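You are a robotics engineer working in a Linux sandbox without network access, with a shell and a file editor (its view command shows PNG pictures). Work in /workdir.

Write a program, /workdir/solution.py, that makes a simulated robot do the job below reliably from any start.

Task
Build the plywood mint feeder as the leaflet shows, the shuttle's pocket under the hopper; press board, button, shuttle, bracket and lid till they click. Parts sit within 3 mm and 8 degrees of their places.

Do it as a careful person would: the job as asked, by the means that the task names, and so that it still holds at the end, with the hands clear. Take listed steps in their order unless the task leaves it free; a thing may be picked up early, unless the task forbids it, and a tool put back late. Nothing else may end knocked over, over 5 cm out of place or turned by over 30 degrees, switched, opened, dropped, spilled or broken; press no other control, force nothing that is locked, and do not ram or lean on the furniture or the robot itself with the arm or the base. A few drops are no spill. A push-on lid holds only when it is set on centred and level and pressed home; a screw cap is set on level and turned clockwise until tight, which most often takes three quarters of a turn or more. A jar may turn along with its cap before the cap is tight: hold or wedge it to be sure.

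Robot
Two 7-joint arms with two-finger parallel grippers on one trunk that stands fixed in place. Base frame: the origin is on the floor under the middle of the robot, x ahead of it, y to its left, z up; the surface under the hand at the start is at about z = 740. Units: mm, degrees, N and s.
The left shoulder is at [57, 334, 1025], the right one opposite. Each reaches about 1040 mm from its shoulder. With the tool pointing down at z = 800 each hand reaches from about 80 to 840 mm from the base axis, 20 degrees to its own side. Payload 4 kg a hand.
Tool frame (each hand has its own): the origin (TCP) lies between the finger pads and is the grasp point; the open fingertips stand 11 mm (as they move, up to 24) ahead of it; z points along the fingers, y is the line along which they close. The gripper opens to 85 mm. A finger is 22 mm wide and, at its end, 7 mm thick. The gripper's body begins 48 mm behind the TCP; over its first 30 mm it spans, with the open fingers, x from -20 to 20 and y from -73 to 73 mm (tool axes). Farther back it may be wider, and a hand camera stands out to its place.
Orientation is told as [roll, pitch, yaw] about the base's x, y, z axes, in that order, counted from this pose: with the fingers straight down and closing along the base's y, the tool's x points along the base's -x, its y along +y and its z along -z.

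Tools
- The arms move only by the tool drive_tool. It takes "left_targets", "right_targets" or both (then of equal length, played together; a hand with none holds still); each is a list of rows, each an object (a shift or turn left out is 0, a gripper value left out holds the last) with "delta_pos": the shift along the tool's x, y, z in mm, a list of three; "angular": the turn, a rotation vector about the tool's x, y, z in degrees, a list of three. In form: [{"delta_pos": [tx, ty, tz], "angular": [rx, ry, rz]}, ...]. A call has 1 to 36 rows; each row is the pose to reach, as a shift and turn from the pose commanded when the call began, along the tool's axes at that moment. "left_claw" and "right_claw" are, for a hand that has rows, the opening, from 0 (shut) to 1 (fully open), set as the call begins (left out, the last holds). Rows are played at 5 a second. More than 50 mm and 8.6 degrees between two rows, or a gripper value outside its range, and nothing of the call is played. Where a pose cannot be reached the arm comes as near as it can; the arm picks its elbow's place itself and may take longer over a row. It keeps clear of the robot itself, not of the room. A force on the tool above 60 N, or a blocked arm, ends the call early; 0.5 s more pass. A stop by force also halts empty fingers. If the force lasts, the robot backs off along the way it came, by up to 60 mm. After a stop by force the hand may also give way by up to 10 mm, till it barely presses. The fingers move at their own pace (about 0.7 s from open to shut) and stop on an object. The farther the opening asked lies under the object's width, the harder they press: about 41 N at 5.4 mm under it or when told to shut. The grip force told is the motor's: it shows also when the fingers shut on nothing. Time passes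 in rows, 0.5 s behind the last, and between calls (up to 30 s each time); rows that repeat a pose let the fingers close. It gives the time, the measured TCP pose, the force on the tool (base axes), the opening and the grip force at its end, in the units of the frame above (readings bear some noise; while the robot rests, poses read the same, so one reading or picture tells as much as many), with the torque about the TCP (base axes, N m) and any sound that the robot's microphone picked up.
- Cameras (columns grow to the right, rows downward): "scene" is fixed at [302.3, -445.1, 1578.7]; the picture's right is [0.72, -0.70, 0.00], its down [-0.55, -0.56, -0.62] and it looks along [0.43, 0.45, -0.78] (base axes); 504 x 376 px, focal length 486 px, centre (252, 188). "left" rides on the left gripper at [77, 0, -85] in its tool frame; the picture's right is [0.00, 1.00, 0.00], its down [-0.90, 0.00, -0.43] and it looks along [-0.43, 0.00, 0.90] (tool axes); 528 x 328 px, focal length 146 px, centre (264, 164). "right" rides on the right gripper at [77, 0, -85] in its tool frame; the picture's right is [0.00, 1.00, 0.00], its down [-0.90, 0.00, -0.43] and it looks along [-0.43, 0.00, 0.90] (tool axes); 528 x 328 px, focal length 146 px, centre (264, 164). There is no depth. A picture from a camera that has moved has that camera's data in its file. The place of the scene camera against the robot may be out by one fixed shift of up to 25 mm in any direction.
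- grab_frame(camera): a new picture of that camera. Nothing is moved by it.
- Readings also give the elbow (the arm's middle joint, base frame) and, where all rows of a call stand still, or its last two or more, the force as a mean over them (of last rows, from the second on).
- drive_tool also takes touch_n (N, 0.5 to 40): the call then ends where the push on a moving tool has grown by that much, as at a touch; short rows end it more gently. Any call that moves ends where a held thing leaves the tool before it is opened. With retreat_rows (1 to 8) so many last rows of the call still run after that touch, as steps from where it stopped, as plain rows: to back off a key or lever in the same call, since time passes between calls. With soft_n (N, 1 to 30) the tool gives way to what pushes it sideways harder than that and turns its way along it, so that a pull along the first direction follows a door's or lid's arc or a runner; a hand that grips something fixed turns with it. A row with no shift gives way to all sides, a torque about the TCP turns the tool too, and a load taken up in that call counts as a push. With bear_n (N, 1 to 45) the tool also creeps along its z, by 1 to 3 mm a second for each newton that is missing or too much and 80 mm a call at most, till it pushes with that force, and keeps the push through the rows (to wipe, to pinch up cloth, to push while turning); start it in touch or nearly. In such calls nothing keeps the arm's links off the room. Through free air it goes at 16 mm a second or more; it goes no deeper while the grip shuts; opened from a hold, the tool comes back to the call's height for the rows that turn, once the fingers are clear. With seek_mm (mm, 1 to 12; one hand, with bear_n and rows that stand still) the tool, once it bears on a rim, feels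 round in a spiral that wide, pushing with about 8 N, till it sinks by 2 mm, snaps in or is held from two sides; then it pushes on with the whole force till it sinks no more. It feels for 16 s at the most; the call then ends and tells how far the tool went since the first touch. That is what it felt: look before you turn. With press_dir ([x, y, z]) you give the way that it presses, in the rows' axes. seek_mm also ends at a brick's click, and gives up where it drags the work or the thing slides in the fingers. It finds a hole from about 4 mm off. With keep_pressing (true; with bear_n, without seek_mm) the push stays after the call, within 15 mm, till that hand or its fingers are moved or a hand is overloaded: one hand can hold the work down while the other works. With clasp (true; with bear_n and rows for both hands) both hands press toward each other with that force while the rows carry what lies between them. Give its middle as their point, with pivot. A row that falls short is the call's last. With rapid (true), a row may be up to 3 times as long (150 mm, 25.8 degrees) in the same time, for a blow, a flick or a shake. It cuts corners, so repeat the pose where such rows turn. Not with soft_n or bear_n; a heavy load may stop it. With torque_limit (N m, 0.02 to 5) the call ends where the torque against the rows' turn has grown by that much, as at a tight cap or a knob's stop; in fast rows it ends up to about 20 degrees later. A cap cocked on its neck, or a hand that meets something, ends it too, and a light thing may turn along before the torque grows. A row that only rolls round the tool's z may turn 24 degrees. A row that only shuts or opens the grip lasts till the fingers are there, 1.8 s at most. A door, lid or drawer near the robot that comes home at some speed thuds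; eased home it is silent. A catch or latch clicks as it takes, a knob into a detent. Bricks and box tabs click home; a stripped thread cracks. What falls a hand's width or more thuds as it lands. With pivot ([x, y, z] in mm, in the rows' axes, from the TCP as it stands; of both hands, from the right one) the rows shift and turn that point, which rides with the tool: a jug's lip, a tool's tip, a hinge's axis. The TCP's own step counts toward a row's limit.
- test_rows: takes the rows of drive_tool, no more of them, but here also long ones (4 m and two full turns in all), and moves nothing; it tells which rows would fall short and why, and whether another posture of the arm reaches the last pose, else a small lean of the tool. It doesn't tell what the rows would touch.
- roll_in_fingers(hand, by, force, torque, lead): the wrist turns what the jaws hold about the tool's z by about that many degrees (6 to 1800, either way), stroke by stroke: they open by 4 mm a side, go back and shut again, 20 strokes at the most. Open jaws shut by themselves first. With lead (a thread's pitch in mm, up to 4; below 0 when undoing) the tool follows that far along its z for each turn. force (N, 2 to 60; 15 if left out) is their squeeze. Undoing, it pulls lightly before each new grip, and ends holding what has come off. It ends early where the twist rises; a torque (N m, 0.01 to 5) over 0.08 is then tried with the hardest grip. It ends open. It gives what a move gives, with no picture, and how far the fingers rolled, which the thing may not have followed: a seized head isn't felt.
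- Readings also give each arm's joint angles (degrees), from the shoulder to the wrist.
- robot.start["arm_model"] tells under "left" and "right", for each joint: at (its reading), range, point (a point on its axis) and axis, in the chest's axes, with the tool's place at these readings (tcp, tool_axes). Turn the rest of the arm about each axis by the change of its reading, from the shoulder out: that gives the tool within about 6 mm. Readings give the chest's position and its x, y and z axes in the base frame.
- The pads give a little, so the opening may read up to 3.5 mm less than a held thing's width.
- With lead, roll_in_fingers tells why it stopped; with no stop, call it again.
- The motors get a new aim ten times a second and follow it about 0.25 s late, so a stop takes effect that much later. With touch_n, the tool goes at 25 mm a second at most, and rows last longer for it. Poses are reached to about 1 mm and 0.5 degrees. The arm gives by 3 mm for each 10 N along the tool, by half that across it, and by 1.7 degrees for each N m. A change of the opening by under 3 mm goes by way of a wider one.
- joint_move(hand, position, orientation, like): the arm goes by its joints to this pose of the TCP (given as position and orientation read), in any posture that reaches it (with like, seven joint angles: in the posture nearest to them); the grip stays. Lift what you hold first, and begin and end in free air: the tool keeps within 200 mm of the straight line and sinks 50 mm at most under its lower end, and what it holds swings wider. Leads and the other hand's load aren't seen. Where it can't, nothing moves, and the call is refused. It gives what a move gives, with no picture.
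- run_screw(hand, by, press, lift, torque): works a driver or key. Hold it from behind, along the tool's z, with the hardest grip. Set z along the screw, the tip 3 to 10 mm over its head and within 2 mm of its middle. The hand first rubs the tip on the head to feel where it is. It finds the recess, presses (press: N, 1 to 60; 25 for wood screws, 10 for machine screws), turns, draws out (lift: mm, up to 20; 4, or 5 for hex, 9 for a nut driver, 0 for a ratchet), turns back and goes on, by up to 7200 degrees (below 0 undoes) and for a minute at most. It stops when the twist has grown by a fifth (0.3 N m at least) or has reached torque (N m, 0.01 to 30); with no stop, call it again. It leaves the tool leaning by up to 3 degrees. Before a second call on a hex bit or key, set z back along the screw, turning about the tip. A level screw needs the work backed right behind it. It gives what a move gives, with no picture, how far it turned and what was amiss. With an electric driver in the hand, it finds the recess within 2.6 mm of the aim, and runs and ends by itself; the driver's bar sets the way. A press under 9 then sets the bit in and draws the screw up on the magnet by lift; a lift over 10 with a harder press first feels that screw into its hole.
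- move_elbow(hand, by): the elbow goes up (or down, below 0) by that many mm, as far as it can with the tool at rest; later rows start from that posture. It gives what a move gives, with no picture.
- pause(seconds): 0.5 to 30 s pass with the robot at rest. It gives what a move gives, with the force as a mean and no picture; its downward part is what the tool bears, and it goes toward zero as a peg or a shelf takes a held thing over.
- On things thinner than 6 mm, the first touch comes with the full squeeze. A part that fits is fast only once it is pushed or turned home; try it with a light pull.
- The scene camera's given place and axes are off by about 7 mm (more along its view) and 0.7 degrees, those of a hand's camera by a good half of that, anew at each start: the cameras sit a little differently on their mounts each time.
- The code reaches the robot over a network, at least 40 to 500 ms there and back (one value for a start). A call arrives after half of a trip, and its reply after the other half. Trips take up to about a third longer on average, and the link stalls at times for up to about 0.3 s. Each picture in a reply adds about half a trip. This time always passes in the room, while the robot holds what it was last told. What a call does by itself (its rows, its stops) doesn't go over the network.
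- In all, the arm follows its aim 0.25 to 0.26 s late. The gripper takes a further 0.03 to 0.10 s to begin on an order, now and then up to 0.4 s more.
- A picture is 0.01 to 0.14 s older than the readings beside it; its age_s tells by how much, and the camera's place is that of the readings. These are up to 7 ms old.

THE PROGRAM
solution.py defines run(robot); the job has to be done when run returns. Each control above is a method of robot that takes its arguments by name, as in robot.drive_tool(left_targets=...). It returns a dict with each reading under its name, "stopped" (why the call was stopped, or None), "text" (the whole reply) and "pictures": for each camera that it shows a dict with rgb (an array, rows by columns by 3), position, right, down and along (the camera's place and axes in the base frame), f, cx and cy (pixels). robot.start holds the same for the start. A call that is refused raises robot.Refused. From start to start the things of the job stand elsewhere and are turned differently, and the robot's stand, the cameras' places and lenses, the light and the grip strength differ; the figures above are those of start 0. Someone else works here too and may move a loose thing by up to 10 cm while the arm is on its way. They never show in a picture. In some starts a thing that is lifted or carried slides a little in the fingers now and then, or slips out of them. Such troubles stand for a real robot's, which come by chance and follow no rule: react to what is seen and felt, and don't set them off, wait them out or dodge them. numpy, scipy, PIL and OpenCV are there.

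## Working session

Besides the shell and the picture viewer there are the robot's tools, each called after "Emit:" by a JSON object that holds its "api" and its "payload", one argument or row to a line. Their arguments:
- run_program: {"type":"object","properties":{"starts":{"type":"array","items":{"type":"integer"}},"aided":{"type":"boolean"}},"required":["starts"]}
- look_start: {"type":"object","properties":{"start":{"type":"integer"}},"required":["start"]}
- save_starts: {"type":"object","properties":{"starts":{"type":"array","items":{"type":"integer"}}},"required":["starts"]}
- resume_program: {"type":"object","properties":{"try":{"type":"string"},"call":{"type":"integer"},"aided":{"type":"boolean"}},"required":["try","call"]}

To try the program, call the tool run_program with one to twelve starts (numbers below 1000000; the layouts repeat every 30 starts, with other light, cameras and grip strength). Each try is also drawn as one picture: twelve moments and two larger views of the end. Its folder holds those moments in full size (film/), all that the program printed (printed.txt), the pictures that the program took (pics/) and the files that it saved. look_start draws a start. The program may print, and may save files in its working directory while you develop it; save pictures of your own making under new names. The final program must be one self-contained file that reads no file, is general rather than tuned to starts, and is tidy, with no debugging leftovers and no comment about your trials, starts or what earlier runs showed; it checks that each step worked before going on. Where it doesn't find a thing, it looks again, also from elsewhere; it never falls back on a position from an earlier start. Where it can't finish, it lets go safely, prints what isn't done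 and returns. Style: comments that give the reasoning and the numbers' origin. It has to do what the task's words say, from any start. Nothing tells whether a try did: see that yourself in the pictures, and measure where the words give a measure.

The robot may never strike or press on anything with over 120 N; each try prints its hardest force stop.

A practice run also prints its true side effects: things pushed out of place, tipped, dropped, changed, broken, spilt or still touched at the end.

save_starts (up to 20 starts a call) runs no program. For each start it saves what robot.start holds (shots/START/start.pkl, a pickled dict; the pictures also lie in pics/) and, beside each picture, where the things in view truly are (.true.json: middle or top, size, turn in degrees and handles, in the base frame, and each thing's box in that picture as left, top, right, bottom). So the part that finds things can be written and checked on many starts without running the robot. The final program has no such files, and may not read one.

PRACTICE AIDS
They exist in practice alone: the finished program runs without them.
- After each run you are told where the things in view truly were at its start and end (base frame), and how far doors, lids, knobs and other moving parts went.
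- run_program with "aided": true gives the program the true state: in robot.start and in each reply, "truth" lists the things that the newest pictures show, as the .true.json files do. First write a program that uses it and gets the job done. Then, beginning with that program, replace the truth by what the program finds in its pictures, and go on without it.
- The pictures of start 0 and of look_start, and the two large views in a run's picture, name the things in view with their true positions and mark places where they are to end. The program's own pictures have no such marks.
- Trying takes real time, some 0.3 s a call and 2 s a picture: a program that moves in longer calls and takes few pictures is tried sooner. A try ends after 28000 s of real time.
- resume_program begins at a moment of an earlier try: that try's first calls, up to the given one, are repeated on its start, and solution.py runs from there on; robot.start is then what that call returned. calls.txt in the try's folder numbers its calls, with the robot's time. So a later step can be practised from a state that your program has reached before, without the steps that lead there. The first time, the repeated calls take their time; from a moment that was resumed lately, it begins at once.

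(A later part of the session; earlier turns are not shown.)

```bash
cd /workdir; sed -n 341,700p src/g_job.py; cat dev/z_debug.py
```

```text
            if move:
                self.take(move)
                thing.moves += 1
                return self.set_down(move.arm, move.goal, number == 0)
        raise Trouble(f"there is no way to take the {kind.name}")

    def put_away(self, arm):
        thing, kind = arm.held, arm.held.kind
        for rest in (kind.rests[0], thing.pose):
            places = spare_places([arm], thing, room_needed(kind, rest is kind.rests[0]), self.things, self.area)
            goal = best_drop(arm, [(cost, place @ kind.grounded(rest)) for cost, place in places], self.things)
            if goal is not None:
                return self.set_down(arm, goal, rest is kind.rests[0])
        raise Trouble(f"there is no place for the {kind.name}")

    def fetch_base(self):
        """Brings the base to where both hands reach all of it, if it isn't there and there is room."""
        places = base_places(self.arms, self.base, self.things, self.area)
        self.base_handy = any(pose is self.base.pose for _, pose in places)
        if places and not self.base_handy:
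            move = best_move(self.proper_takes(self.base), lambda _: places[:200], self.things)
            if move:
                self.take(move)
                self.set_down(move.arm, move.goal, True)
                self.base_handy = True

    # --- Building ---

    def missing_clicks(self):
        clicking = sum(step.click_point is not None and step.part is not None for step in self.steps)
        return clicking - self.sounds["snap"] + self.sounds["pop"]

    def track_base(self, views):
        others = self.others(self.base)
        pose = fit(BASE.shape, self.base.pose, views, (3, 3, 0, 0, 0, 2), bodies(others))
        worth = merit(BASE, pose, views, others)
        dbg(f"  base {worth:.2f} shift {(pose - self.base.pose)[:2, 3]} turn {wrap(heading(pose) - heading(self.base.pose)):.2f} {dbg_off(BASE, pose)}")  #D
        if worth < 0.5:  # the base is large and sharp, and gets over 0.6 in its right place
            self.base.lost = True
            raise Trouble("the base is not where it was")
        self.put(self.base, pose)

    def seats(self, step):
        """The poses in the base's frame at which the step's part is right."""
        seat = step.seat
        if step.host:
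            play = step.host.part.seat @ inv(step.host.seat)
            seat = shift(*(apply(play, seat[:3, 3]) - seat[:3, 3])[:2]) @ seat
        return [seat @ twin for twin in twins(step.kind)]

    def misfit(self, step, pose):
        """How far that pose is from the step's seat, as a share of the 3 mm and 8 degrees allowed."""
        local, centre = inv(self.base.pose) @ pose, step.kind.shape.centre
        angle = min(gap(local, seat)[1] for seat in self.seats(step)) if step.kind.folds else lean(local)
        return max(np.linalg.norm(apply(local, centre) - apply(self.seats(step)[0], centre)) / 3, angle / 8)

    def insert(self, arm, step, seat, beside):
        """Sets the held part on its seat, or that far beside it, and tells whether it went in.

        5 N seats a part that is over its place, and is too little to shove the base or to turn the part
        in the fingers. Only a part that has entered and has yet to click is pressed harder. What the
        bracket bears is not pressed at all, since that levers it off its pegs: it drops the last 3 mm.
        """
        thing = arm.held

        def at(height):
            return self.base.pose @ shift(*beside, height) @ seat @ inv(arm.grip)

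        def height():
            return thing.pose[2, 3] - TABLE - seat[2, 3]

        def tell(what, reply=None):  #D
            dbg(f"  {what}: {(inv(self.base.pose @ seat) @ thing.pose)[:3, 3]} {rotvec(inv(self.base.pose @ seat) @ thing.pose)} F {arm.force} o {arm.opening} {dbg_extra(reply)}")  #D

        if self.missing_clicks() > 0:
            raise Trouble("a part has popped out")
        self.go(arm, at(step.depth + 16))
        view = arm.look()
        if not self.track_grip(arm, view):
            raise Trouble(f"the {step.kind.name} is not between the pads as it should be")
        self.track_base([view])
        arm.settle(at(step.depth + 3.5), 0.5, arm.grip[:3, 3])
        tell("settled")  #D
        snaps = self.sounds["snap"]
        if step.host:
            arm.follow([shift(z=3 - height()) @ arm.pose] * 2, 1.5, touch_n=3)
            tell("lowered", dbg_last())  #D
        for force, seconds in () if step.host else ((5, 3), (10, 1.6), (16, 1.2)):
            arm.press(force, seconds)
            tell(f"{force} N", dbg_last())  #D
            step.clicked = self.sounds["snap"] > snaps
            if step.clicked or step.click_point is None or height() > step.depth - 1.5:
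                break
        return step.clicked or -4 < height() < step.depth / 2 + 0.5

    def side_views(self, arm):
        """Views from where the hand is and from 90 mm beside that, which together give heights to 1 mm."""
        poses = [shift(z=rise) @ arm.pose @ shift(y=side) for rise in (15, 50, 90) for side in (-90, 90)]
        costs = [pose_cost(arm, shift(z=-12) @ pose, arm.opening, self.things) + pose[2, 3] / 50 for pose in poses]
        views = [arm.look()]
        if min(costs) < np.inf and arm.route(arm.pose, poses[np.argmin(costs)], self.things):
            self.go(arm, poses[np.argmin(costs)])
            views.append(arm.look())
        return views

    def accept(self, step, thing, pose):
        """Notes a part as built in. Its seat sets its height and keeps it level; the rest is play."""
        local = inv(self.base.pose) @ pose
        middle = apply(local, step.kind.shape.centre)
        seat = shift(z=step.seat[2, 3]) @ turn(z=heading(local) * bool(step.kind.folds))
        thing.seat = shift(*(middle - apply(seat, step.kind.shape.centre))[:2]) @ seat
        thing.pose, thing.lost, step.part = self.base.pose @ thing.seat, False, thing

    def install(self, arm, step):
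        """Puts the held part in, lets go of it and looks whether it is in its place."""
        thing = arm.held
        goal = best_drop(arm, [(0, self.base.pose @ seat) for seat in self.seats(step)], self.things)
        if goal is None:
            raise Trouble(f"the {arm.side} hand can't bring the {thing.kind.name} to its place")
        seat = inv(self.base.pose) @ goal
        if not any(self.insert(arm, step, seat, beside) for beside in FEELING):
            self.shaken = True
            raise Trouble(f"the {thing.kind.name} did not go into its place")
        self.let_go(arm)
        self.put(thing, self.base.pose @ seat)
        if step.clicked:
            self.accept(step, thing, thing.pose)
        views = self.side_views(arm)
        self.track_base(views)
        pose, worth = refit(thing.kind, self.base.pose @ seat, views, self.others(thing), True, 1.5)
        dbg(f"  seated {thing.kind.name} {worth:.2f} misfit {self.misfit(step, pose):.2f} {(inv(self.base.pose @ seat) @ pose)[:3, 3]} {rotvec(inv(self.base.pose @ seat) @ pose)} {dbg_off(thing.kind, pose)} {dbg_off(thing.kind, self.base.pose @ seat)}")  #D
        for view in views:  #D
            dbg_view(self, view, "seated", [(thing.kind.shape, pose)], bodies(self.others(thing)))  #D
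        if worth > EXPECTED and self.misfit(step, pose) < 1:
            self.accept(step, thing, pose)
        elif not step.clicked:
            thing.lost = True
            raise Trouble(f"the {thing.kind.name} does not look right in its place")

    def prod_plan(self, step):
        """The (arm, pose) that presses a part home, and one that first holds its host down from the
        side, if it has a host and there is room for both hands. Either may be None."""
        point, tilts = apply(step.part.pose, step.click_point), (-35, -20, 0, 20, 35)
        if step.host:
            hold = apply(step.host.part.pose, step.host.click_point)
            for helper, brace in prod_poses(self.arms, hold, self.things, (-45, 45))[:12]:
                things = [*self.things, hand_at(brace, 0)]
                for arm, tool in prod_poses([self.partner(helper)], point, things, tilts)[:1]:
                    uncrossed = arm.sign * (arm.posture(tool)[0] - helper.posture(brace)[0])[1] > 150
                    if uncrossed and arm.route(arm.parking, shift(z=25) @ tool, things):
                        return (arm, tool), (helper, brace)
        return next(iter(prod_poses(self.arms, point, self.things, tilts)), None), None

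    def prod(self, step):
        """Presses on a part with shut fingertips, harder and harder till it clicks, unless it is covered."""
        prod, brace = self.prod_plan(step)
        if not prod:
            return
        arm, tool = prod
        if brace:
            self.go(brace[0], shift(z=25) @ brace[1], 0)
            brace[0].settle(shift(z=6) @ brace[1], 1.2)
            brace[0].press(12, 2, keep_pressing=True)
            dbg(f"brace {brace[0].side} {brace[1][:3, 2]} {(brace[0].pose - brace[1])[:3, 3]} {brace[0].force} {dbg_extra(dbg_last())}")  #D
        (self.travel if brace else self.go)(arm, shift(z=25) @ tool, 0)
        arm.settle(shift(z=6) @ tool, 1.2)
        snaps = self.sounds["snap"]
        for force in (4, 10, 16):
            if self.sounds["snap"] == snaps:
                arm.press(force, 2)
                dbg(f"prod {step.kind.name} {arm.side} {force} N {(arm.pose - tool)[:3, 3]} {arm.force} {dbg_extra(dbg_last())}")  #D
        step.clicked |= self.sounds["snap"] > snaps
        arm.follow([shift(z=25) @ arm.pose], 12)
        if brace:
            self.park(arm)
            brace[0].follow([shift(z=25) @ brace[0].pose], 12)

    def press_home(self):
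        """Presses on the clicking parts till as many have snapped as are built in: first on those that
        have not clicked yet. What pops out is most likely the bracket, also while the lid is pressed."""
        steps = [step for step in self.steps if step.part and step.click_point]
        bracket = [step for step in steps if step.kind is BRACKET]
        for step in [step for step in steps if not step.clicked] + bracket + steps[::-1] + bracket:
            if self.missing_clicks() > 0:
                self.prod(step)
        self.silent |= self.missing_clicks() > 0
        self.sounds["snap"] += self.missing_clicks()  # all are pressed now, heard or not

    def build(self, step):
        """One try at a step: the part goes into its place, or first to where it can be taken upright."""
        if self.holder and self.holder.held.kind is step.kind:
            return self.install(self.holder, step)
        if not self.base_handy and step.kind in (BOARD, BUTTON, CUP):  # later on it carries loose parts
            self.fetch_base()
        parts = [thing for thing in self.loose_parts if thing.kind is step.kind]
        for part in parts:
            if self.misfit(step, part.pose) < 1.3:  # it was lost from sight, and is in its place after all
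                return self.accept(step, part, part.pose)
        # What has come to lie on the feeder goes first, from the top down.
        strays = [thing for thing in self.loose_parts if self.on_feeder(thing)]
        parts = [max(strays, key=lambda thing: thing.middle[2])] if strays else parts
        if parts[0].kind is not step.kind:
            return self.move_aside(parts[0], [])
        goals = [self.base.pose @ seat for seat in self.seats(step)]
        moves = sorted((move for part in parts for move in self.proper_takes(part)), key=lambda move: move.cost)
        move = best_move([move for move in moves if builds_with(step.kind, move.held)],
                         lambda _: [(0, goal) for goal in goals], self.things)
        if move:
            self.take(move)
            return self.install(move.arm, step)
        thing = moves[0].thing if moves else parts[0]
        self.move_aside(thing, holds_at(self.arms, step.kind, goals[:step.kind.folds or 1], self.others(thing)))

    def inspect(self):
        """Looks the feeder over. A part that is seen to be out of its place is to be put in again."""
        views = self.look_from(self.stations_round(self.base.middle))
        self.track_base(views)
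        self.shaken = False
        for view in views:  #D
            dbg_view(self, view, "inspect", [], bodies(self.things))  #D
        for step in (step for step in self.steps if step.part):
            part, others = step.part, self.others(step.part)
            pose, worth = refit(step.kind, part.pose, views, others, True, 1.5)
            showing = sum(len(view.edges(*part.body, bodies(others), 2)[0]) for view in views)
            dbg(f"  inspect {step.kind.name} {worth:.2f} misfit {self.misfit(step, pose):.2f} showing {showing} {dbg_off(step.kind, pose)}")  #D
            if worth < EXPECTED and showing > 100:
                pose, worth = search_fallen(step.kind, views, others, self.near(part.middle, 250), [pose])
            if worth > 0.45 and self.misfit(step, pose) > 1.5:
                print(f"The {step.kind.name} has come out of its place.")
                dbg(f"OUT OF PLACE {step.kind.name} {worth:.2f} {self.misfit(step, pose):.2f} {dbg_off(step.kind, pose)}")  #D
                part.pose, part.seat, step.part, step.clicked = pose, None, None, False

    # --- When things go wrong ---

    def lift_hands(self):
        for arm in self.arms:
            if arm.pose[2, 3] < self.safe_height(arm):
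                arm.follow([shift(z=self.safe_height(arm) - arm.pose[2, 3]) @ arm.pose], 15)

    def recover(self):
        """Lifts the hands, puts down what they hold and finds what is lost. If it is only the base that
        has moved, a part may stay in the hand. What has come down near the feeder may have struck it."""
        self.lift_hands()
        if self.base.lost:
            self.find_again(self.base)
        elif self.holder:
            self.put_away(self.holder)
        for thing in self.kit:
            if thing.lost and thing.kind.pinches:
                self.shaken |= self.at_feeder(thing)
                self.find_again(thing)

    def persist(self, action):
        """Does the action, after setting right what went wrong with it, till it gets through."""
        troubles = collections.Counter()
        while True:
            try:
                if troubles or any(thing.lost and thing.kind.pinches for thing in self.kit):
                    self.recover()
                return action()
            except Trouble as trouble:
                troubles[str(trouble)] += 1
                self.troubles += 1
                if troubles[str(trouble)] > 4 or self.troubles > 30:
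                    raise
                print(f"Trying again: {trouble}.")
                dbg(f"TROUBLE {trouble}")  #D

    def advance(self):
        """One try at the first step that is still to be done, once those before it are sound."""
        if not self.holder:
            if self.shaken:
                self.inspect()
            self.press_home()
        step = self.undone[0]
        step.tries += 1
        if step.tries > 16:
            raise Trouble(f"the {step.kind.name} has been tried too often")
        self.build(step)

    @property
    def undone(self):
        return [step for step in self.steps if step.part is None]

    def stand_down(self):
        """Lets go of what is held, on the mat if it can, and takes both hands out of the way."""
        with contextlib.suppress(Trouble):
            self.lift_hands()
            if self.holder:
                self.put_away(self.holder)
        with contextlib.suppress(Trouble):
            if arm := self.holder:
                arm.follow([shift(z=TABLE - arm.pose[2, 3]) @ arm.pose], 10, touch_n=3)
                self.let_go(arm)
        for arm in self.arms:
            with contextlib.suppress(Trouble):
                self.park(arm)


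def run(robot):
    job = Job(robot)
    dbg_start(job)  #D
    try:
        job.get_ready()
        job.survey()
        while job.undone:
            job.persist(job.advance)
            if not job.undone:
                job.persist(job.press_home)
                job.persist(job.inspect)
    except Trouble as trouble:
        print(f"Giving up: {trouble}.")
    finally:
        job.stand_down()
    if job.undone:
        print("Not put in: " + ", ".join(step.kind.name for step in job.undone) + ".")
    elif job.silent or job.missing_clicks() > 0:
        print("All parts are in their places, but not every click was heard.")
    else:
        print("The feeder is built.")
    dbg_final(job)  #D


# ---- debug helpers (development builds only) ----
import pickle as _pickle, atexit as _atexit
np.set_printoptions(precision=1, suppress=True, linewidth=220)
_D = dict(n=0, clock=0.0, calls=0, log=open("log.txt", "w"), job=None)
def dbg(text):
    print(f"[{_D['clock']:.0f}/{_D['calls']}] {text}", file=_D["log"], flush=True)
def dbg_start(job):
    _D["job"] = job
def dbg_extra(reply):
    if not reply: return ""
    known = ("clock", "left", "right", "chest", "text", "pictures", "truth", "arm_model")
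    more = {k: v for k, v in reply.items() if not k.startswith(known) and v}
    lines = [l for l in reply["text"].split("\n") if not l.startswith(known) and not l.startswith(tuple(more))]
    return f"{more} {lines or ''}" if more or lines else ""
def dbg_call(control, reply):
    _D["calls"] += 1; _D["reply"] = reply
    if "left_finger_force" in reply: _D["ff"] = {s: reply[s + "_finger_force"] for s in ("left", "right")}
    _D["clock"] = reply.get("clock", _D["clock"])
    if control != "drive_tool" and reply.get("heard"): dbg(f"    {control} heard {reply['heard']}")
    if reply.get("truth"): _D["truth"] = reply["truth"]
    if _D["clock"] > 3000 and not _D.get("over"):
        _D["over"] = True; _D["job"].troubles = 99
        for s in _D["job"].steps: s.tries = 99
def dbg_reply(arm, reply, options, aim):
    miss = gap(arm.pose, aim)
    if "bear_n" not in options and (miss[0] > 7.5 or miss[1] > 2):
        dbg(f"    miss {arm.side} {(arm.pose - aim)[:3, 3]} {miss[1]:.1f} {options}")
    if "bear_n" not in options and dbg_extra(reply):
        dbg(f"    reply {arm.side} {options} F {arm.force} {dbg_extra(reply)}")
def dbg_view(job, view, tag, scene, others):
    _D["n"] += 1
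    im = cv2.resize(np.clip(view.rgb[:, :, ::-1], 0, 255).astype("u1"), None, fx=2, fy=2, interpolation=cv2.INTER_CUBIC).copy()
    for i, (sh, T) in enumerate(scene):
        P, a, off, cl = view.edges(sh, T, scene[:i] + scene[i + 1:] + list(others), 2)
        for p, o, c in zip(view.project(P), off, cl):
            cv2.circle(im, tuple(((p + .5) * 2).astype(int)), 0, (255, 255, 0) if c * np.exp(-o * o) > .4 else (255, 0, 255), -1)
    cv2.putText(im, f"{_D['n']} {tag} t={_D['clock']:.0f}", (270, 20), 0, 0.6, (0, 255, 255), 1)
    cv2.imwrite(f"v{_D['n']:03d}_{tag}.jpg", im, [1, 92])
    _pickle.dump(dict(rgb=np.float16(view.rgb), stated=view.stated, error=view.lens.error, tool=view.tool, focal=view.focal, middle=view.middle,
                      opening=[round(a.opening) for a in job.arms if a.lens is view.lens][0],
                      things=[(t.kind.name, t.pose, t.seat) for t in job.things if t.kind.name != 'hand'], truth=_D.get('truth'), poses=[T for _, T in scene],
                      lenses=[(a.lens.error, a.lens.mat) for a in job.arms]), open(f"v{_D['n']:03d}_{tag}.pkl", "wb"))
    _D["log"].write(f"(v{_D['n']})")
def dbg_restore(robot, path):
    d = _pickle.load(open(path, "rb"))
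    robot.start["pictures"] = {s: robot.grab_frame(camera=s)["pictures"][s] for s in ("left", "right")}
    job = Job(robot)
    kinds = {k.name: k for k in (*SEARCH_ORDER, LEAFLET)}
    for name, pose, seat in d["things"]:
        t = next(t for t in job.kit if t.kind.name == name and t.lost); t.pose, t.seat, t.lost = pose, seat, False
        if t.kind is BASE: job.base = t
    job.area = (MAP_X > 285) & (MAP_X < 1010) & (np.abs(MAP_Y) < 600)
    for arm, (error, mat) in zip(job.arms, d.get("lenses", [(d["error"], None)] * 2)):
        arm.lens.error, arm.lens.mat = error, mat
    return job
def dbg_truth(job, side, names):
    for t in job.robot.grab_frame(camera=side).get("truth", []):
        if any(n in t["name"] for n in names): print("   ", {k: v for k, v in t.items() if k not in ("box", "size")})
_NAMES = {'feeder base': BASE, 'micro servo': SERVO, 'catch cup': CUP, 'feeder wall': WALL, 'feeder deck': DECK, 'hopper tube': TUBE, 'feeder controller board': BOARD,
          'feed button': BUTTON, 'mint shuttle': SHUTTLE, 'hopper bracket': BRACKET, 'hopper lid': LID}
def dbg_off(kind, pose, axes=np.eye(3)):
    """truth minus belief"""
    ts = [t for t in _D.get("truth") or [] if _NAMES.get(t["name"]) is kind]
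    if not ts or pose is None: return ""
    c = apply(pose, kind.shape.centre); t = min(ts, key=lambda t: np.linalg.norm(t["centre"] - c))
    dy = wrap((t["yaw"] - heading(pose)) * kind.folds) / max(kind.folds, 1)
    return f"<T {(t['centre'] - c) @ axes} y{dy:.0f} t{t['tilt']}/{lean(pose):.0f}>"
def dbg_last(): return _D.get("reply")
def dbg_grip(job, arm, view, tag, options, chosen):
    shape, first = arm.held.kind.shape, options[0][0]
    text = " | ".join(f"{'*' if o is chosen else ''}{o[1]:.2f} {apply(o[0], shape.centre) - apply(first, shape.centre)} {rotvec(o[0] @ inv(first))}" for o in options[1:])
    dbg(f"  grip {tag} {arm.held.kind.name} o {arm.opening} f {_D.get('ff', {}).get(arm.side)} {options[0][1]:.2f} | {text} {dbg_off(arm.held.kind, view.tool @ arm.grip, view.tool[:3, :3])}")
    dbg_view(job, view, tag, [(shape, view.tool @ first)], bodies(job.others(arm.held)))
def dbg_final(job):
    truth = {}
    for cam in ("left", "right", "scene"):
        for t in job.arms[0].robot.grab_frame(camera=cam).get("truth", []): truth[t["name"], tuple(t["centre"])] = t
    _D["truth"] = list(truth.values())
    dbg("FINAL base " + dbg_off(BASE, job.base.pose))
    for step in job.steps:
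        dbg(f"FINAL {step.kind.name} {step.part is not None} {dbg_off(step.kind, job.base.pose @ step.seat, job.base.pose[:3, :3])}")
_DROP = 0.0
if _DROP:
    _travel = Arm.travel
    def _travel_and_drop(self, target, things, opening=None):
        """practice only: opens the fingers somewhere on the way, once for each part at most"""
        rng = _D.setdefault("rng", np.random.default_rng(int(abs(self.robot.start["left_position"][0]) * 10) + _SEED))
        if self.held and self.held.kind is not BASE and self.held not in _D.setdefault("tested", set()):
            _D["tested"].add(self.held)
            poses = self.route(self.pose, target, [t for t in things if t is not self.held], self.load)
            if poses and rng.random() < _DROP:
                near = [k for k in range(1, len(poses) - 1) if np.linalg.norm((poses[k][:3, 3] - _D['job'].base.middle)[:2]) < 110]
                k = int(rng.choice(near)) if near and _SEED % 2 == 0 else int(rng.integers(1, len(poses) - 1))
                self.follow(poses[:k], 30)
                dbg(f"PRACTICE DROP {self.held.kind.name} at {k}/{len(poses)} {apply(inv(_D['job'].base.pose), self.held.middle)}")
                self.follow(poses[k:k + 3], 30, opening=self.width + 10)
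        return _travel(self, target, things, opening)
    Arm.travel = _travel_and_drop
```

```bash
cd /workdir; cut -c1-220 runs/026_start44/log.txt | sed -n 1,90p; cat runs/026_start44/printed.txt | tail -20; ls runs/026_start44 | head -80; cat dev/lib.py dev/fa.py
```

```text
[88/40] found base 0.41
[88/40] found deck 0.93
[88/40] found wall 0.56
[88/40] found wall 0.55
[88/40] found rack 0.76
[88/40] found board 0.64
[88/40] found deck stand 0.54
[88/40] found cup 0.76
[88/40] found tube 0.81
[88/40] found shuttle 0.85
[88/40] found bracket 0.76
[88/40] found button 0.78
[88/40] found lid 0.83
[88/40] found servo 0.70
[88/40] found bracket pad 0.58
[130/45] confirm board [0.69, 0.54] moved [0.2 0.2] False <T [ 0.  -0.9  0. ] y0 t0/0>
(v1)[134/48] take board right tilt 0/0 pinch 0.0 w 54 cost 0.8 off [ 0.5 -0.  -0.3]
[135/50]   grip taken board o 53.8 f 37.9 0.66 | 0.67 [-0.1  0.  -0. ] [ 0.  -0.1 -0.2] <T [-0.8  0.3 -0.4] y0 t0/0>
(v2)[141/53]   grip hover board o 53.8 f 37.5 0.62 | 0.62 [ 0. -0. -0.] [ 0.  0. -0.] | 0.62 [ 0. -0. -0.] [ 0.  0. -0.] <T [-0.   0.1 -0.5] y0 t0/0>
(v3)[141/53]   base 0.76 shift [ 0.2 -0.2] turn -0.00 <T [ 0.3 -0.7 -0.5] y0 t0/0>
[143/54]   settled: [-0.2 -0.4  6.9] [ 0.1  0.2 -0.4] F [ 0.1 -0.3  0. ] o 53.8 
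[147/55]   5 N: [ 0.5 -0.5 -0.1] [-0.2  0.  -0.3] F [-3.9 -0.8  4.3] o 53.8 {'heard': 'snap'} 
[153/61]   base 0.78 shift [0.4 0.1] turn 0.03 <T [-0.1 -0.7 -0.5] y0 t0/0>
[153/61]   seated board 0.69 misfit 0.09 [-0.2 -0.1  0.1] [ 0.5 -0.1 -0.4] <T [ 0.1  0.  -0.1] y-0 t0/0> <T [-0.1 -0.2 -0. ] y-1 t0/0>
(v4)(v5)[160/64] confirm base [0.85] moved [0.4 0.1] False <T [-0.4 -0.7 -0.5] y1 t0/0>
(v6)[165/66] take base right tilt 15/15 pinch 0.0 w 18 cost 0.8 off [0.7 0.7 0.1]
[166/68]   grip taken base o 18.2 f 37.9 0.81 | 0.82 [ 0.1 -0.2  0. ] [-0.   0.1 -0.1] <T [ 0.2 -0.  -0.2] y-0 t0/0>
(v7)[170/70]     miss right [ 91.8 -90.5  32.2] 5.0 {}
[170/70]     reply right {} F [-1.5  2.7  0.4] {'stopped': 'stopped in row 11 (right hand): the held thing left the tool; the commanded pose is now the measured one', 'stopped in row 11 (right hand)': 'the held thing lef
[170/70] TROUBLE the part left the fingers
[194/81] find again base 0.22 (array([611.8, -16.7, 740. ]), 5, 0) <T [-3.8  1.7 14.5] y2 t10/0>
(v8)(v9)(v10)[251/110]   moved servo 0.66 (np.float64(78.42535490416404), np.float64(4.157114220698343)) <T [ 0.2 -1.   0. ] y-0 t0/0>
[251/110] find again base 0.19 (array([612.8, -12.8, 740. ]), 9, 0) <T [-4.8 -2.2 14.5] y-2 t10/0>
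(v11)(v12)(v13)[294/117] find again base 0.24 (array([612.1, -11.7, 740. ]), 8, 0) <T [-4.1 -3.3 14.5] y-1 t10/0>
(v14)(v15)(v16)[294/117] TROUBLE the base was not found
[320/127] find again base 0.10 (array([619.2, -16.6, 740. ]), 3, 0) <T [-11.2   1.6  14.5] y4 t10/0>
(v17)(v18)(v19)[377/156] find again base 0.13 (array([615.2, -11.1, 740. ]), 11, 0) <T [-7.2 -3.9 14.5] y-4 t10/0>
(v20)(v21)(v22)[419/163] find again base 0.23 (array([612.9, -10.9, 740. ]), 9, 0) <T [-4.9 -4.1 14.5] y-2 t10/0>
(v23)(v24)(v25)[419/163] TROUBLE the base was not found
[446/173] find again base 0.22 (array([611.6, -16.8, 740. ]), 5, 0) <T [-3.6  1.8 14.5] y2 t10/0>
(v26)(v27)(v28)[502/202] find again base 0.14 (array([614.9, -15.1, 740. ]), 10, 0) <T [-6.9  0.1 14.5] y-3 t10/0>
(v29)(v30)(v31)[548/209] find again base 0.24 (array([612.2, -11.4, 740. ]), 9, 0) <T [-4.2 -3.6 14.5] y-2 t10/0>
(v32)(v33)(v34)[548/209] TROUBLE the base was not found
[575/219] find again base 0.22 (array([611.5, -16.6, 740. ]), 5, 0) <T [-3.5  1.6 14.5] y2 t10/0>
(v35)(v36)(v37)[633/248] find again base 0.09 (array([618.9, -18.9, 740. ]), 12, 0) <T [-10.9   3.9  14.5] y-5 t10/0>
(v38)(v39)(v40)[674/255] find again base 0.25 (array([612.7, -11.9, 740. ]), 9, 0) <T [-4.7 -3.1 14.5] y-2 t10/0>
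(v41)(v42)(v43)[674/255] TROUBLE the base was not found
[701/265] find again base 0.10 (array([619. , -16.8, 740. ]), 3, 0) <T [-11.    1.8  14.5] y4 t10/0>
(v44)(v45)(v46)[757/294] find again base 0.12 (array([615.9, -12.3, 740. ]), 11, 0) <T [-7.9 -2.7 14.5] y-4 t10/0>
(v47)(v48)(v49)[799/301] find again base 0.25 (array([612. , -11.7, 740. ]), 8, 0) <T [-4.  -3.3 14.5] y-1 t10/0>
(v50)(v51)(v52)[811/304] FINAL base <T [ 71.5 -44.4 -37.8] y2 t10/0>
[811/304] FINAL board True <T [ 69.6 -51.3 -44.5] y1 t10/0>
[811/304] FINAL button False <T [ -28.6 -459.2  -68.7] y0 t0/0>
[811/304] FINAL cup False <T [190.4 -39.2 -66.9] y0 t3/0>
[811/304] FINAL servo False <T [-100.5  -17.9 -100.9] y157 t0/0>
[811/304] FINAL wall False <T [248.3  62.1 -52.7] y85 t0/0>
[811/304] FINAL wall False <T [ 96.3  62.1 -52.7] y85 t0/0>
[811/304] FINAL deck False <T [ -74.5 -223.6 -125.3] y162 t0/0>
[811/304] FINAL shuttle False <T [  14.9 -424.9 -132.4] y-68 t0/0>
[811/304] FINAL bracket False <T [ 140.6 -538.5 -135.3] y121 t8/0>
[811/304] FINAL tube False <T [ 262.6 -339.2 -141.8] y0 t0/0>
[811/304] FINAL lid False <T [-127.2 -353.4 -215.9] y0 t0/0>
Trying again: the part left the fingers.
Trying again: the base was not found.
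Trying again: the base was not found.
Trying again: the base was not found.
Trying again: the base was not found.
Giving up: the base was not found.
Not put in: button, cup, servo, wall, wall, deck, shuttle, bracket, tube, lid.
calls.txt
film
film.png
log.txt
pics
printed.txt
solution.py
v001_confirm.jpg
v001_confirm.pkl
v002_taken.jpg
v002_taken.pkl
v003_hover.jpg
v003_hover.pkl
v004_seated.jpg
v004_seated.pkl
v005_seated.jpg
v005_seated.pkl
v006_confirm.jpg
v006_confirm.pkl
v007_taken.jpg
v007_taken.pkl
v008_again.jpg
v008_again.pkl
v009_again.jpg
v009_again.pkl
v010_again.jpg
v010_again.pkl
v011_again.jpg
v011_again.pkl
v012_again.jpg
v012_again.pkl
v013_again.jpg
v013_again.pkl
v014_again.jpg
v014_again.pkl
v015_again.jpg
v015_again.pkl
v016_again.jpg
v016_again.pkl
v017_again.jpg
v017_again.pkl
v018_again.jpg
v018_again.pkl
v019_again.jpg
v019_again.pkl
v020_again.jpg
v020_again.pkl
v021_again.jpg
v021_again.pkl
v022_again.jpg
v022_again.pkl
v023_again.jpg
v023_again.pkl
v024_again.jpg
v024_again.pkl
v025_again.jpg
v025_again.pkl
v026_again.jpg
v026_again.pkl
v027_again.jpg
v027_again.pkl
v028_again.jpg
v028_again.pkl
v029_again.jpg
v029_again.pkl
v030_again.jpg
v030_again.pkl
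v031_again.jpg
v031_again.pkl
v032_again.jpg
v032_again.pkl
v033_again.jpg
v033_again.pkl
v034_again.jpg
v034_again.pkl
v035_again.jpg
v035_again.pkl
v036_again.jpg
v036_again.pkl
v037_again.jpg
import pickle,json,time,os,sys,glob
def _src(parts):
    s=''.join(open(f'/workdir/src/{p}.py').read() for p in parts)
    return s
exec(_src(sorted(os.path.basename(f)[:-3] for f in glob.glob('/workdir/src/?_*.py'))))
np.set_printoptions(precision=2,suppress=True,linewidth=200)
def load(run):
    lens={'left':Lens(),'right':Lens()}; out=[]
    for l in pickle.load(open(f'/workdir/runs/{run}/log.pkl','rb')):
        if l['cam']=='scene' or l['tag'].startswith('hand'): continue
        T=np.eye(4); T[:3,3],T[:3,:3]=l['pose']
        v=View(l['pic'],lens[l['cam']],T,l['open']); v.tag=l['tag']; v.side=l['cam']; v.truth=l['truth']; v.raw=l['pic']['rgb']; out.append(v)
    return out
def draw(v,scene,s=2,centre=None,half=60,tag=''):
    im=cv2.resize(np.clip(v.rgb[:,:,::-1],0,255).astype('u1'),None,fx=s,fy=s,interpolation=cv2.INTER_CUBIC).copy()
    for i,(sh,T) in enumerate(scene):
        P,a,off,cl=v.edges(sh,T,scene[:i]+scene[i+1:],2)
        for p,o,c in zip(v.project(P),off,cl): cv2.circle(im,tuple(((p+.5)*s).astype(int)),0,(255,255,0) if c*np.exp(-o*o)>.4 else (255,0,255),-1)
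    if centre is not None:
        c=(np.clip(v.project(np.array(centre)),0,v.size)*s).astype(int); b=int(half*s); im=cv2.copyMakeBorder(im,b,b,b,b,0)[c[1]:c[1]+2*b,c[0]:c[0]+2*b]
    im=np.ascontiguousarray(im); cv2.putText(im,tag or getattr(v,'tag',''),(3,12),0,0.45,(0,255,255),1)
    return im
def grid(ims,n):
    ims=list(ims)
    while len(ims)%n: ims.append(ims[0]*0)
    return np.vstack([np.hstack(ims[i:i+n]) for i in range(0,len(ims),n)])
NAMES={'feeder base':BASE,'micro servo':SERVO,'catch cup':CUP,'feeder wall':WALL,'feeder deck':DECK,'hopper tube':TUBE,'feeder controller board':BOARD,'feed button':BUTTON,'mint shuttle':SHUTTLE,'hopper bracket':BRACKET,'hopper lid':LID,'feeder leaflet':LEAFLET}
def truth_pose(t,sign=-1):
    k=NAMES[t['name']]
    return shift(*t['centre'])@turn(z=t['yaw'])@turn(y=sign*t['tilt'])@shift(*-k.shape.centre)
KINDS={k.name:k for k in(LEAFLET,BASE,DECK,WALL,RACK,BOARD,STAND,CUP,TUBE,SHUTTLE,BRACKET,BUTTON,LID,SERVO,PAD)}
def load_view(run,n):
    d=pickle.load(open(glob.glob(f'/workdir/runs/{run}/v{n:03d}_*.pkl')[0],'rb'))
    v=View.__new__(View); v.lens=Lens(); v.lens.error=d['error']; v.tool=d['tool']; v.stated=d['stated']; v.blinds=[s.corners for s in hand_shape(int(np.clip(d['opening'],0,85))).solids]
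    v.focal,v.middle=d['focal'],d['middle']; v.rgb=np.float32(d['rgb']); v.size=np.array(v.rgb.shape[1::-1]); v.claims={}
    v.things=[]
    for name,pose,seat in d['things']:
        t=Thing(KINDS[name]); t.pose,t.seat,t.lost=pose,seat,False; v.things.append(t)
    v.truth=d['truth']; v.poses=d['poses']; v.tag=f'{run}:{n}'; v.d=d
    return v
def dummy_arms(s=0):
    class R: pass
    r=R(); r.start=pickle.load(open(f'/workdir/shots/{s}/start.pkl','rb')); return [Arm(r,s,collections.Counter()) for s in ('left','right')]
AREA=(MAP_X>285)&(MAP_X<1010)&(np.abs(MAP_Y)<600)
def last_view(run): return int(sorted(glob.glob(f'/workdir/runs/{run}/v*.pkl'))[-1].split('/v')[-1][:3])
def top_map(things,path='/tmp/a.png',extra=()):
    h=height_map(things); im=cv2.applyColorMap(np.uint8(np.clip((h-TABLE)*2+(h>TABLE+.5)*60,0,255)),cv2.COLORMAP_TURBO)[::-1,::-1]
    im=cv2.resize(im,None,fx=2,fy=2,interpolation=0)
    for t in things: cv2.putText(im,t.kind.name[:7],(int((760-t.middle[1])/2),int((1160-t.middle[0])/2)),0,.35,(255,255,255),1)
    return im
exec(open('/workdir/dev/lib.py').read())
import re
# fa.py k n [filter...]: re-runs the stored "find again" cases, every n-th from k
def cases():
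    out=[]
    for f in sorted(glob.glob('/workdir/runs/0[2-9]*/log.txt')):
        text=open(f).read(); run=f.split('/')[-2]
        for m in re.finditer(r'find again (\w+) (\S+) .*\n\(v(\d+)\)',text):
            if m[1]!='base': out.append((run,m[1],int(m[3]),float(m[2])))
    return out
def err(kind,pose,truth):
    ts=[t for t in truth if NAMES.get(t['name']) is kind]
    if pose is None or not ts: return 99,0,0
    c=apply(pose,kind.shape.centre); t=min(ts,key=lambda t:np.linalg.norm(t['centre']-c))
    return np.linalg.norm(t['centre']-c),t['tilt'],lean(pose)
if sys.argv[0].endswith('fa.py'):
  cs=[c for c in cases() if not sys.argv[3:] or any(re.search(a,f"{c[0]}:{c[1]}:{c[2]}") for a in sys.argv[3:])]
  for run,name,n,old in cs[int(sys.argv[1])::int(sys.argv[2])]:
    kind=KINDS[name]; vs=[load_view(run,k) for k in (n,n+1,n+2) if glob.glob(f'/workdir/runs/{run}/v{k:03d}_again.pkl')]
    if not vs[0].poses: continue
    things=vs[0].things; mid=np.mean([v.tool[:3,3] for v in vs],0); area=AREA&(np.hypot(MAP_X-mid[0],MAP_Y-mid[1])<230)
    t0=time.time(); base=[t for t in things if t.kind is BASE][0]; pose,w=search_fallen(kind,vs,things,area,[base.pose@s.seat for s in leaflet_steps() if s.kind is kind])
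    e0,e1=err(kind,vs[0].poses[0],vs[0].truth),err(kind,pose,vs[0].truth)
    flag=lambda e: 'BAD' if e[0]>3.5 or abs(e[1]-e[2])>15 and not (kind is LID and abs(e[1]+e[2]-180)<15) else 'ok'
    print(f"{run}:{name}:{n} t{e1[1]} old {old:.2f} e{e0[0]:.0f} l{e0[2]:.0f} {flag(e0)} | new {w:.2f} e{e1[0]:.0f} l{e1[2]:.0f} {flag(e1)} {time.time()-t0:.0f}s",flush=True)
```

```bash
cd /workdir; python3 - <<'E'
import cv2,numpy as np
ims=[cv2.imread(f'runs/026_start44/v{n:03d}_{t}.jpg') for n,t in ((7,'taken'),(8,'again'),(9,'again'),(10,'again'))]
cv2.imwrite('/tmp/a.png',np.vstack([np.hstack(ims[:2]),np.hstack(ims[2:])])[::1,::1])
E
grep -h -c "take base" runs/02[2-6]*/log.txt | sort | uniq -c; grep -H "take base" runs/02[2-6]*/log.txt | cut -c1-150; grep -h "left the tool" runs/02[2256]*/log.txt | wc -l;  grep -h " take " runs/02[2256]*/log.txt | wc -l
```

```text
     10 0
     38 1
runs/022_start0/log.txt:(v1)[121/45] take base left tilt 30/30 pinch 0.0 w 18 cost 1.5 off [-0.5 -0.6  0.3]
runs/022_start1/log.txt:(v1)[115/47] take base right tilt 0/0 pinch 0.0 w 18 cost 0.7 off [ 1.  -0.8  0.2]
runs/022_start14/log.txt:(v6)[167/70] take base right tilt 15/15 pinch 0.0 w 18 cost 0.8 off [-0.1  0.2  0.2]
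runs/022_start16/log.txt:(v1)[123/46] take base right tilt 0/0 pinch 0.0 w 18 cost 0.9 off [0.2 0.3 0.8]
runs/022_start2/log.txt:(v1)[110/43] take base left tilt 15/15 pinch 0.0 w 18 cost 1.1 off [-0.5  0.4 -0.1]
runs/023_start10/log.txt:(v1)[131/47] take base right tilt 15/15 pinch 0.0 w 18 cost 1.3 off [ 0.4  0.5 -0.5]
runs/023_start19/log.txt:(v1)[114/46] take base right tilt 0/0 pinch 0.0 w 18 cost 0.6 off [-0.1 -0.1 -0.2]
runs/023_start3/log.txt:(v1)[139/47] take base right tilt 0/0 pinch 0.0 w 18 cost 0.8 off [-0.1 -0.3 -0.1]
runs/023_start4/log.txt:(v1)[107/43] take base left tilt 15/15 pinch 0.0 w 18 cost 1.2 off [0.4 0.4 0.5]
runs/023_start6/log.txt:(v1)[158/48] take base right tilt 0/0 pinch 0.0 w 18 cost 0.8 off [-0.4 -0.3 -0.4]
runs/023_start8/log.txt:(v1)[114/43] take base left tilt 0/0 pinch 0.0 w 18 cost 0.8 off [-0.   0.4 -0.4]
runs/023_start9/log.txt:(v1)[133/46] take base right tilt 0/0 pinch 0.0 w 18 cost 0.7 off [0.3 0.6 0.1]
runs/024_start10/log.txt:(v1)[121/47] take base right tilt 15/15 pinch 0.0 w 18 cost 1.3 off [-0.8  0.1 -0.4]
runs/024_start11/log.txt:(v1)[120/47] take base right tilt 15/15 pinch 0.0 w 18 cost 0.7 off [ 0.5  0.5 -0.3]
runs/024_start12/log.txt:(v1)[121/46] take base right tilt 0/0 pinch 0.0 w 18 cost 0.7 off [ 0.4 -0.1 -0.1]
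runs/024_start13/log.txt:(v1)[106/44] take base left tilt 0/0 pinch 0.0 w 18 cost 0.6 off [ 0.1 -0.3  0.5]
runs/024_start17/log.txt:(v1)[105/46] take base right tilt 15/15 pinch 0.0 w 18 cost 1.2 off [0.1 0.5 0.7]
runs/024_start19/log.txt:(v1)[105/46] take base right tilt 0/0 pinch 0.0 w 18 cost 0.6 off [ 0.2 -0.9 -0.4]
runs/024_start4/log.txt:(v5)[116/53] take base left tilt 15/15 pinch 0.0 w 18 cost 1.0 off [-0.2  0.4 -0.9]
runs/024_start6/log.txt:(v1)[144/48] take base right tilt 0/0 pinch 0.0 w 18 cost 0.8 off [0.2 0.7 0.6]
runs/025_start30/log.txt:(v1)[126/44] take base left tilt 30/30 pinch 0.0 w 18 cost 1.5 off [-1.3 -0.3  0.3]
runs/025_start32/log.txt:(v1)[114/43] take base left tilt 15/15 pinch 0.0 w 18 cost 1.1 off [ 0.8 -0.   0.2]
runs/025_start33/log.txt:(v5)[148/56] take base right tilt 0/0 pinch 0.0 w 18 cost 0.7 off [-0.6 -0.   0.4]
runs/025_start39/log.txt:(v1)[130/45] take base right tilt 0/0 pinch 0.0 w 18 cost 0.7 off [-0.6 -0.2  0.7]
runs/025_start41/log.txt:(v1)[120/47] take base right tilt 15/15 pinch 0.0 w 18 cost 0.7 off [-0.2 -0.8  0.2]
runs/025_start43/log.txt:(v1)[110/45] take base left tilt 0/0 pinch 0.0 w 18 cost 0.6 off [ 0.2 -0.2 -0.6]
runs/025_start47/log.txt:(v5)[150/58] take base right tilt 30/30 pinch 1.5 w 29 cost 2.7 off [ 0.5 -0.4 -0.2]
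runs/025_start49/log.txt:(v1)[131/46] take base right tilt 0/0 pinch 0.0 w 18 cost 0.6 off [-0.  -0.3  0.4]
runs/026_start32/log.txt:(v5)[151/57] take base right tilt 0/0 pinch 0.0 w 18 cost 0.8 off [-0.2  0.1 -0.5]
runs/026_start34/log.txt:(v1)[129/44] take base left tilt 15/15 pinch 0.0 w 18 cost 1.3 off [ 0.4 -0.1  0.6]
runs/026_start36/log.txt:(v1)[132/47] take base right tilt 0/0 pinch 0.0 w 18 cost 0.8 off [ 0.7 -0.4  0.5]
runs/026_start38/log.txt:(v1)[120/43] take base left tilt 0/0 pinch 0.0 w 18 cost 0.8 off [0.2 0.7 0.4]
runs/026_start40/log.txt:(v1)[120/46] take base right tilt 15/15 pinch 0.0 w 18 cost 1.3 off [-0.3  0.3  0.9]
runs/026_start42/log.txt:(v5)[182/60] take base left tilt 0/0 pinch 0.0 w 18 cost 1.2 off [ 0.6 -0.4  0.4]
runs/026_start44/log.txt:(v6)[165/66] take base right tilt 15/15 pinch 0.0 w 18 cost 0.8 off [0.7 0.7 0.1]
runs/026_start46/log.txt:(v1)[118/46] take base right tilt 0/0 pinch 0.0 w 18 cost 0.9 off [-0.7 -0.7 -0. ]
runs/026_start61/log.txt:(v1)[121/46] take base right tilt 0/0 pinch 0.0 w 18 cost 0.7 off [-0.1  0.1 -0.1]
runs/026_start63/log.txt:(v1)[123/46] take base right tilt 0/0 pinch 0.0 w 18 cost 0.8 off [ 0.5 -0.7  0.9]
14
413
```

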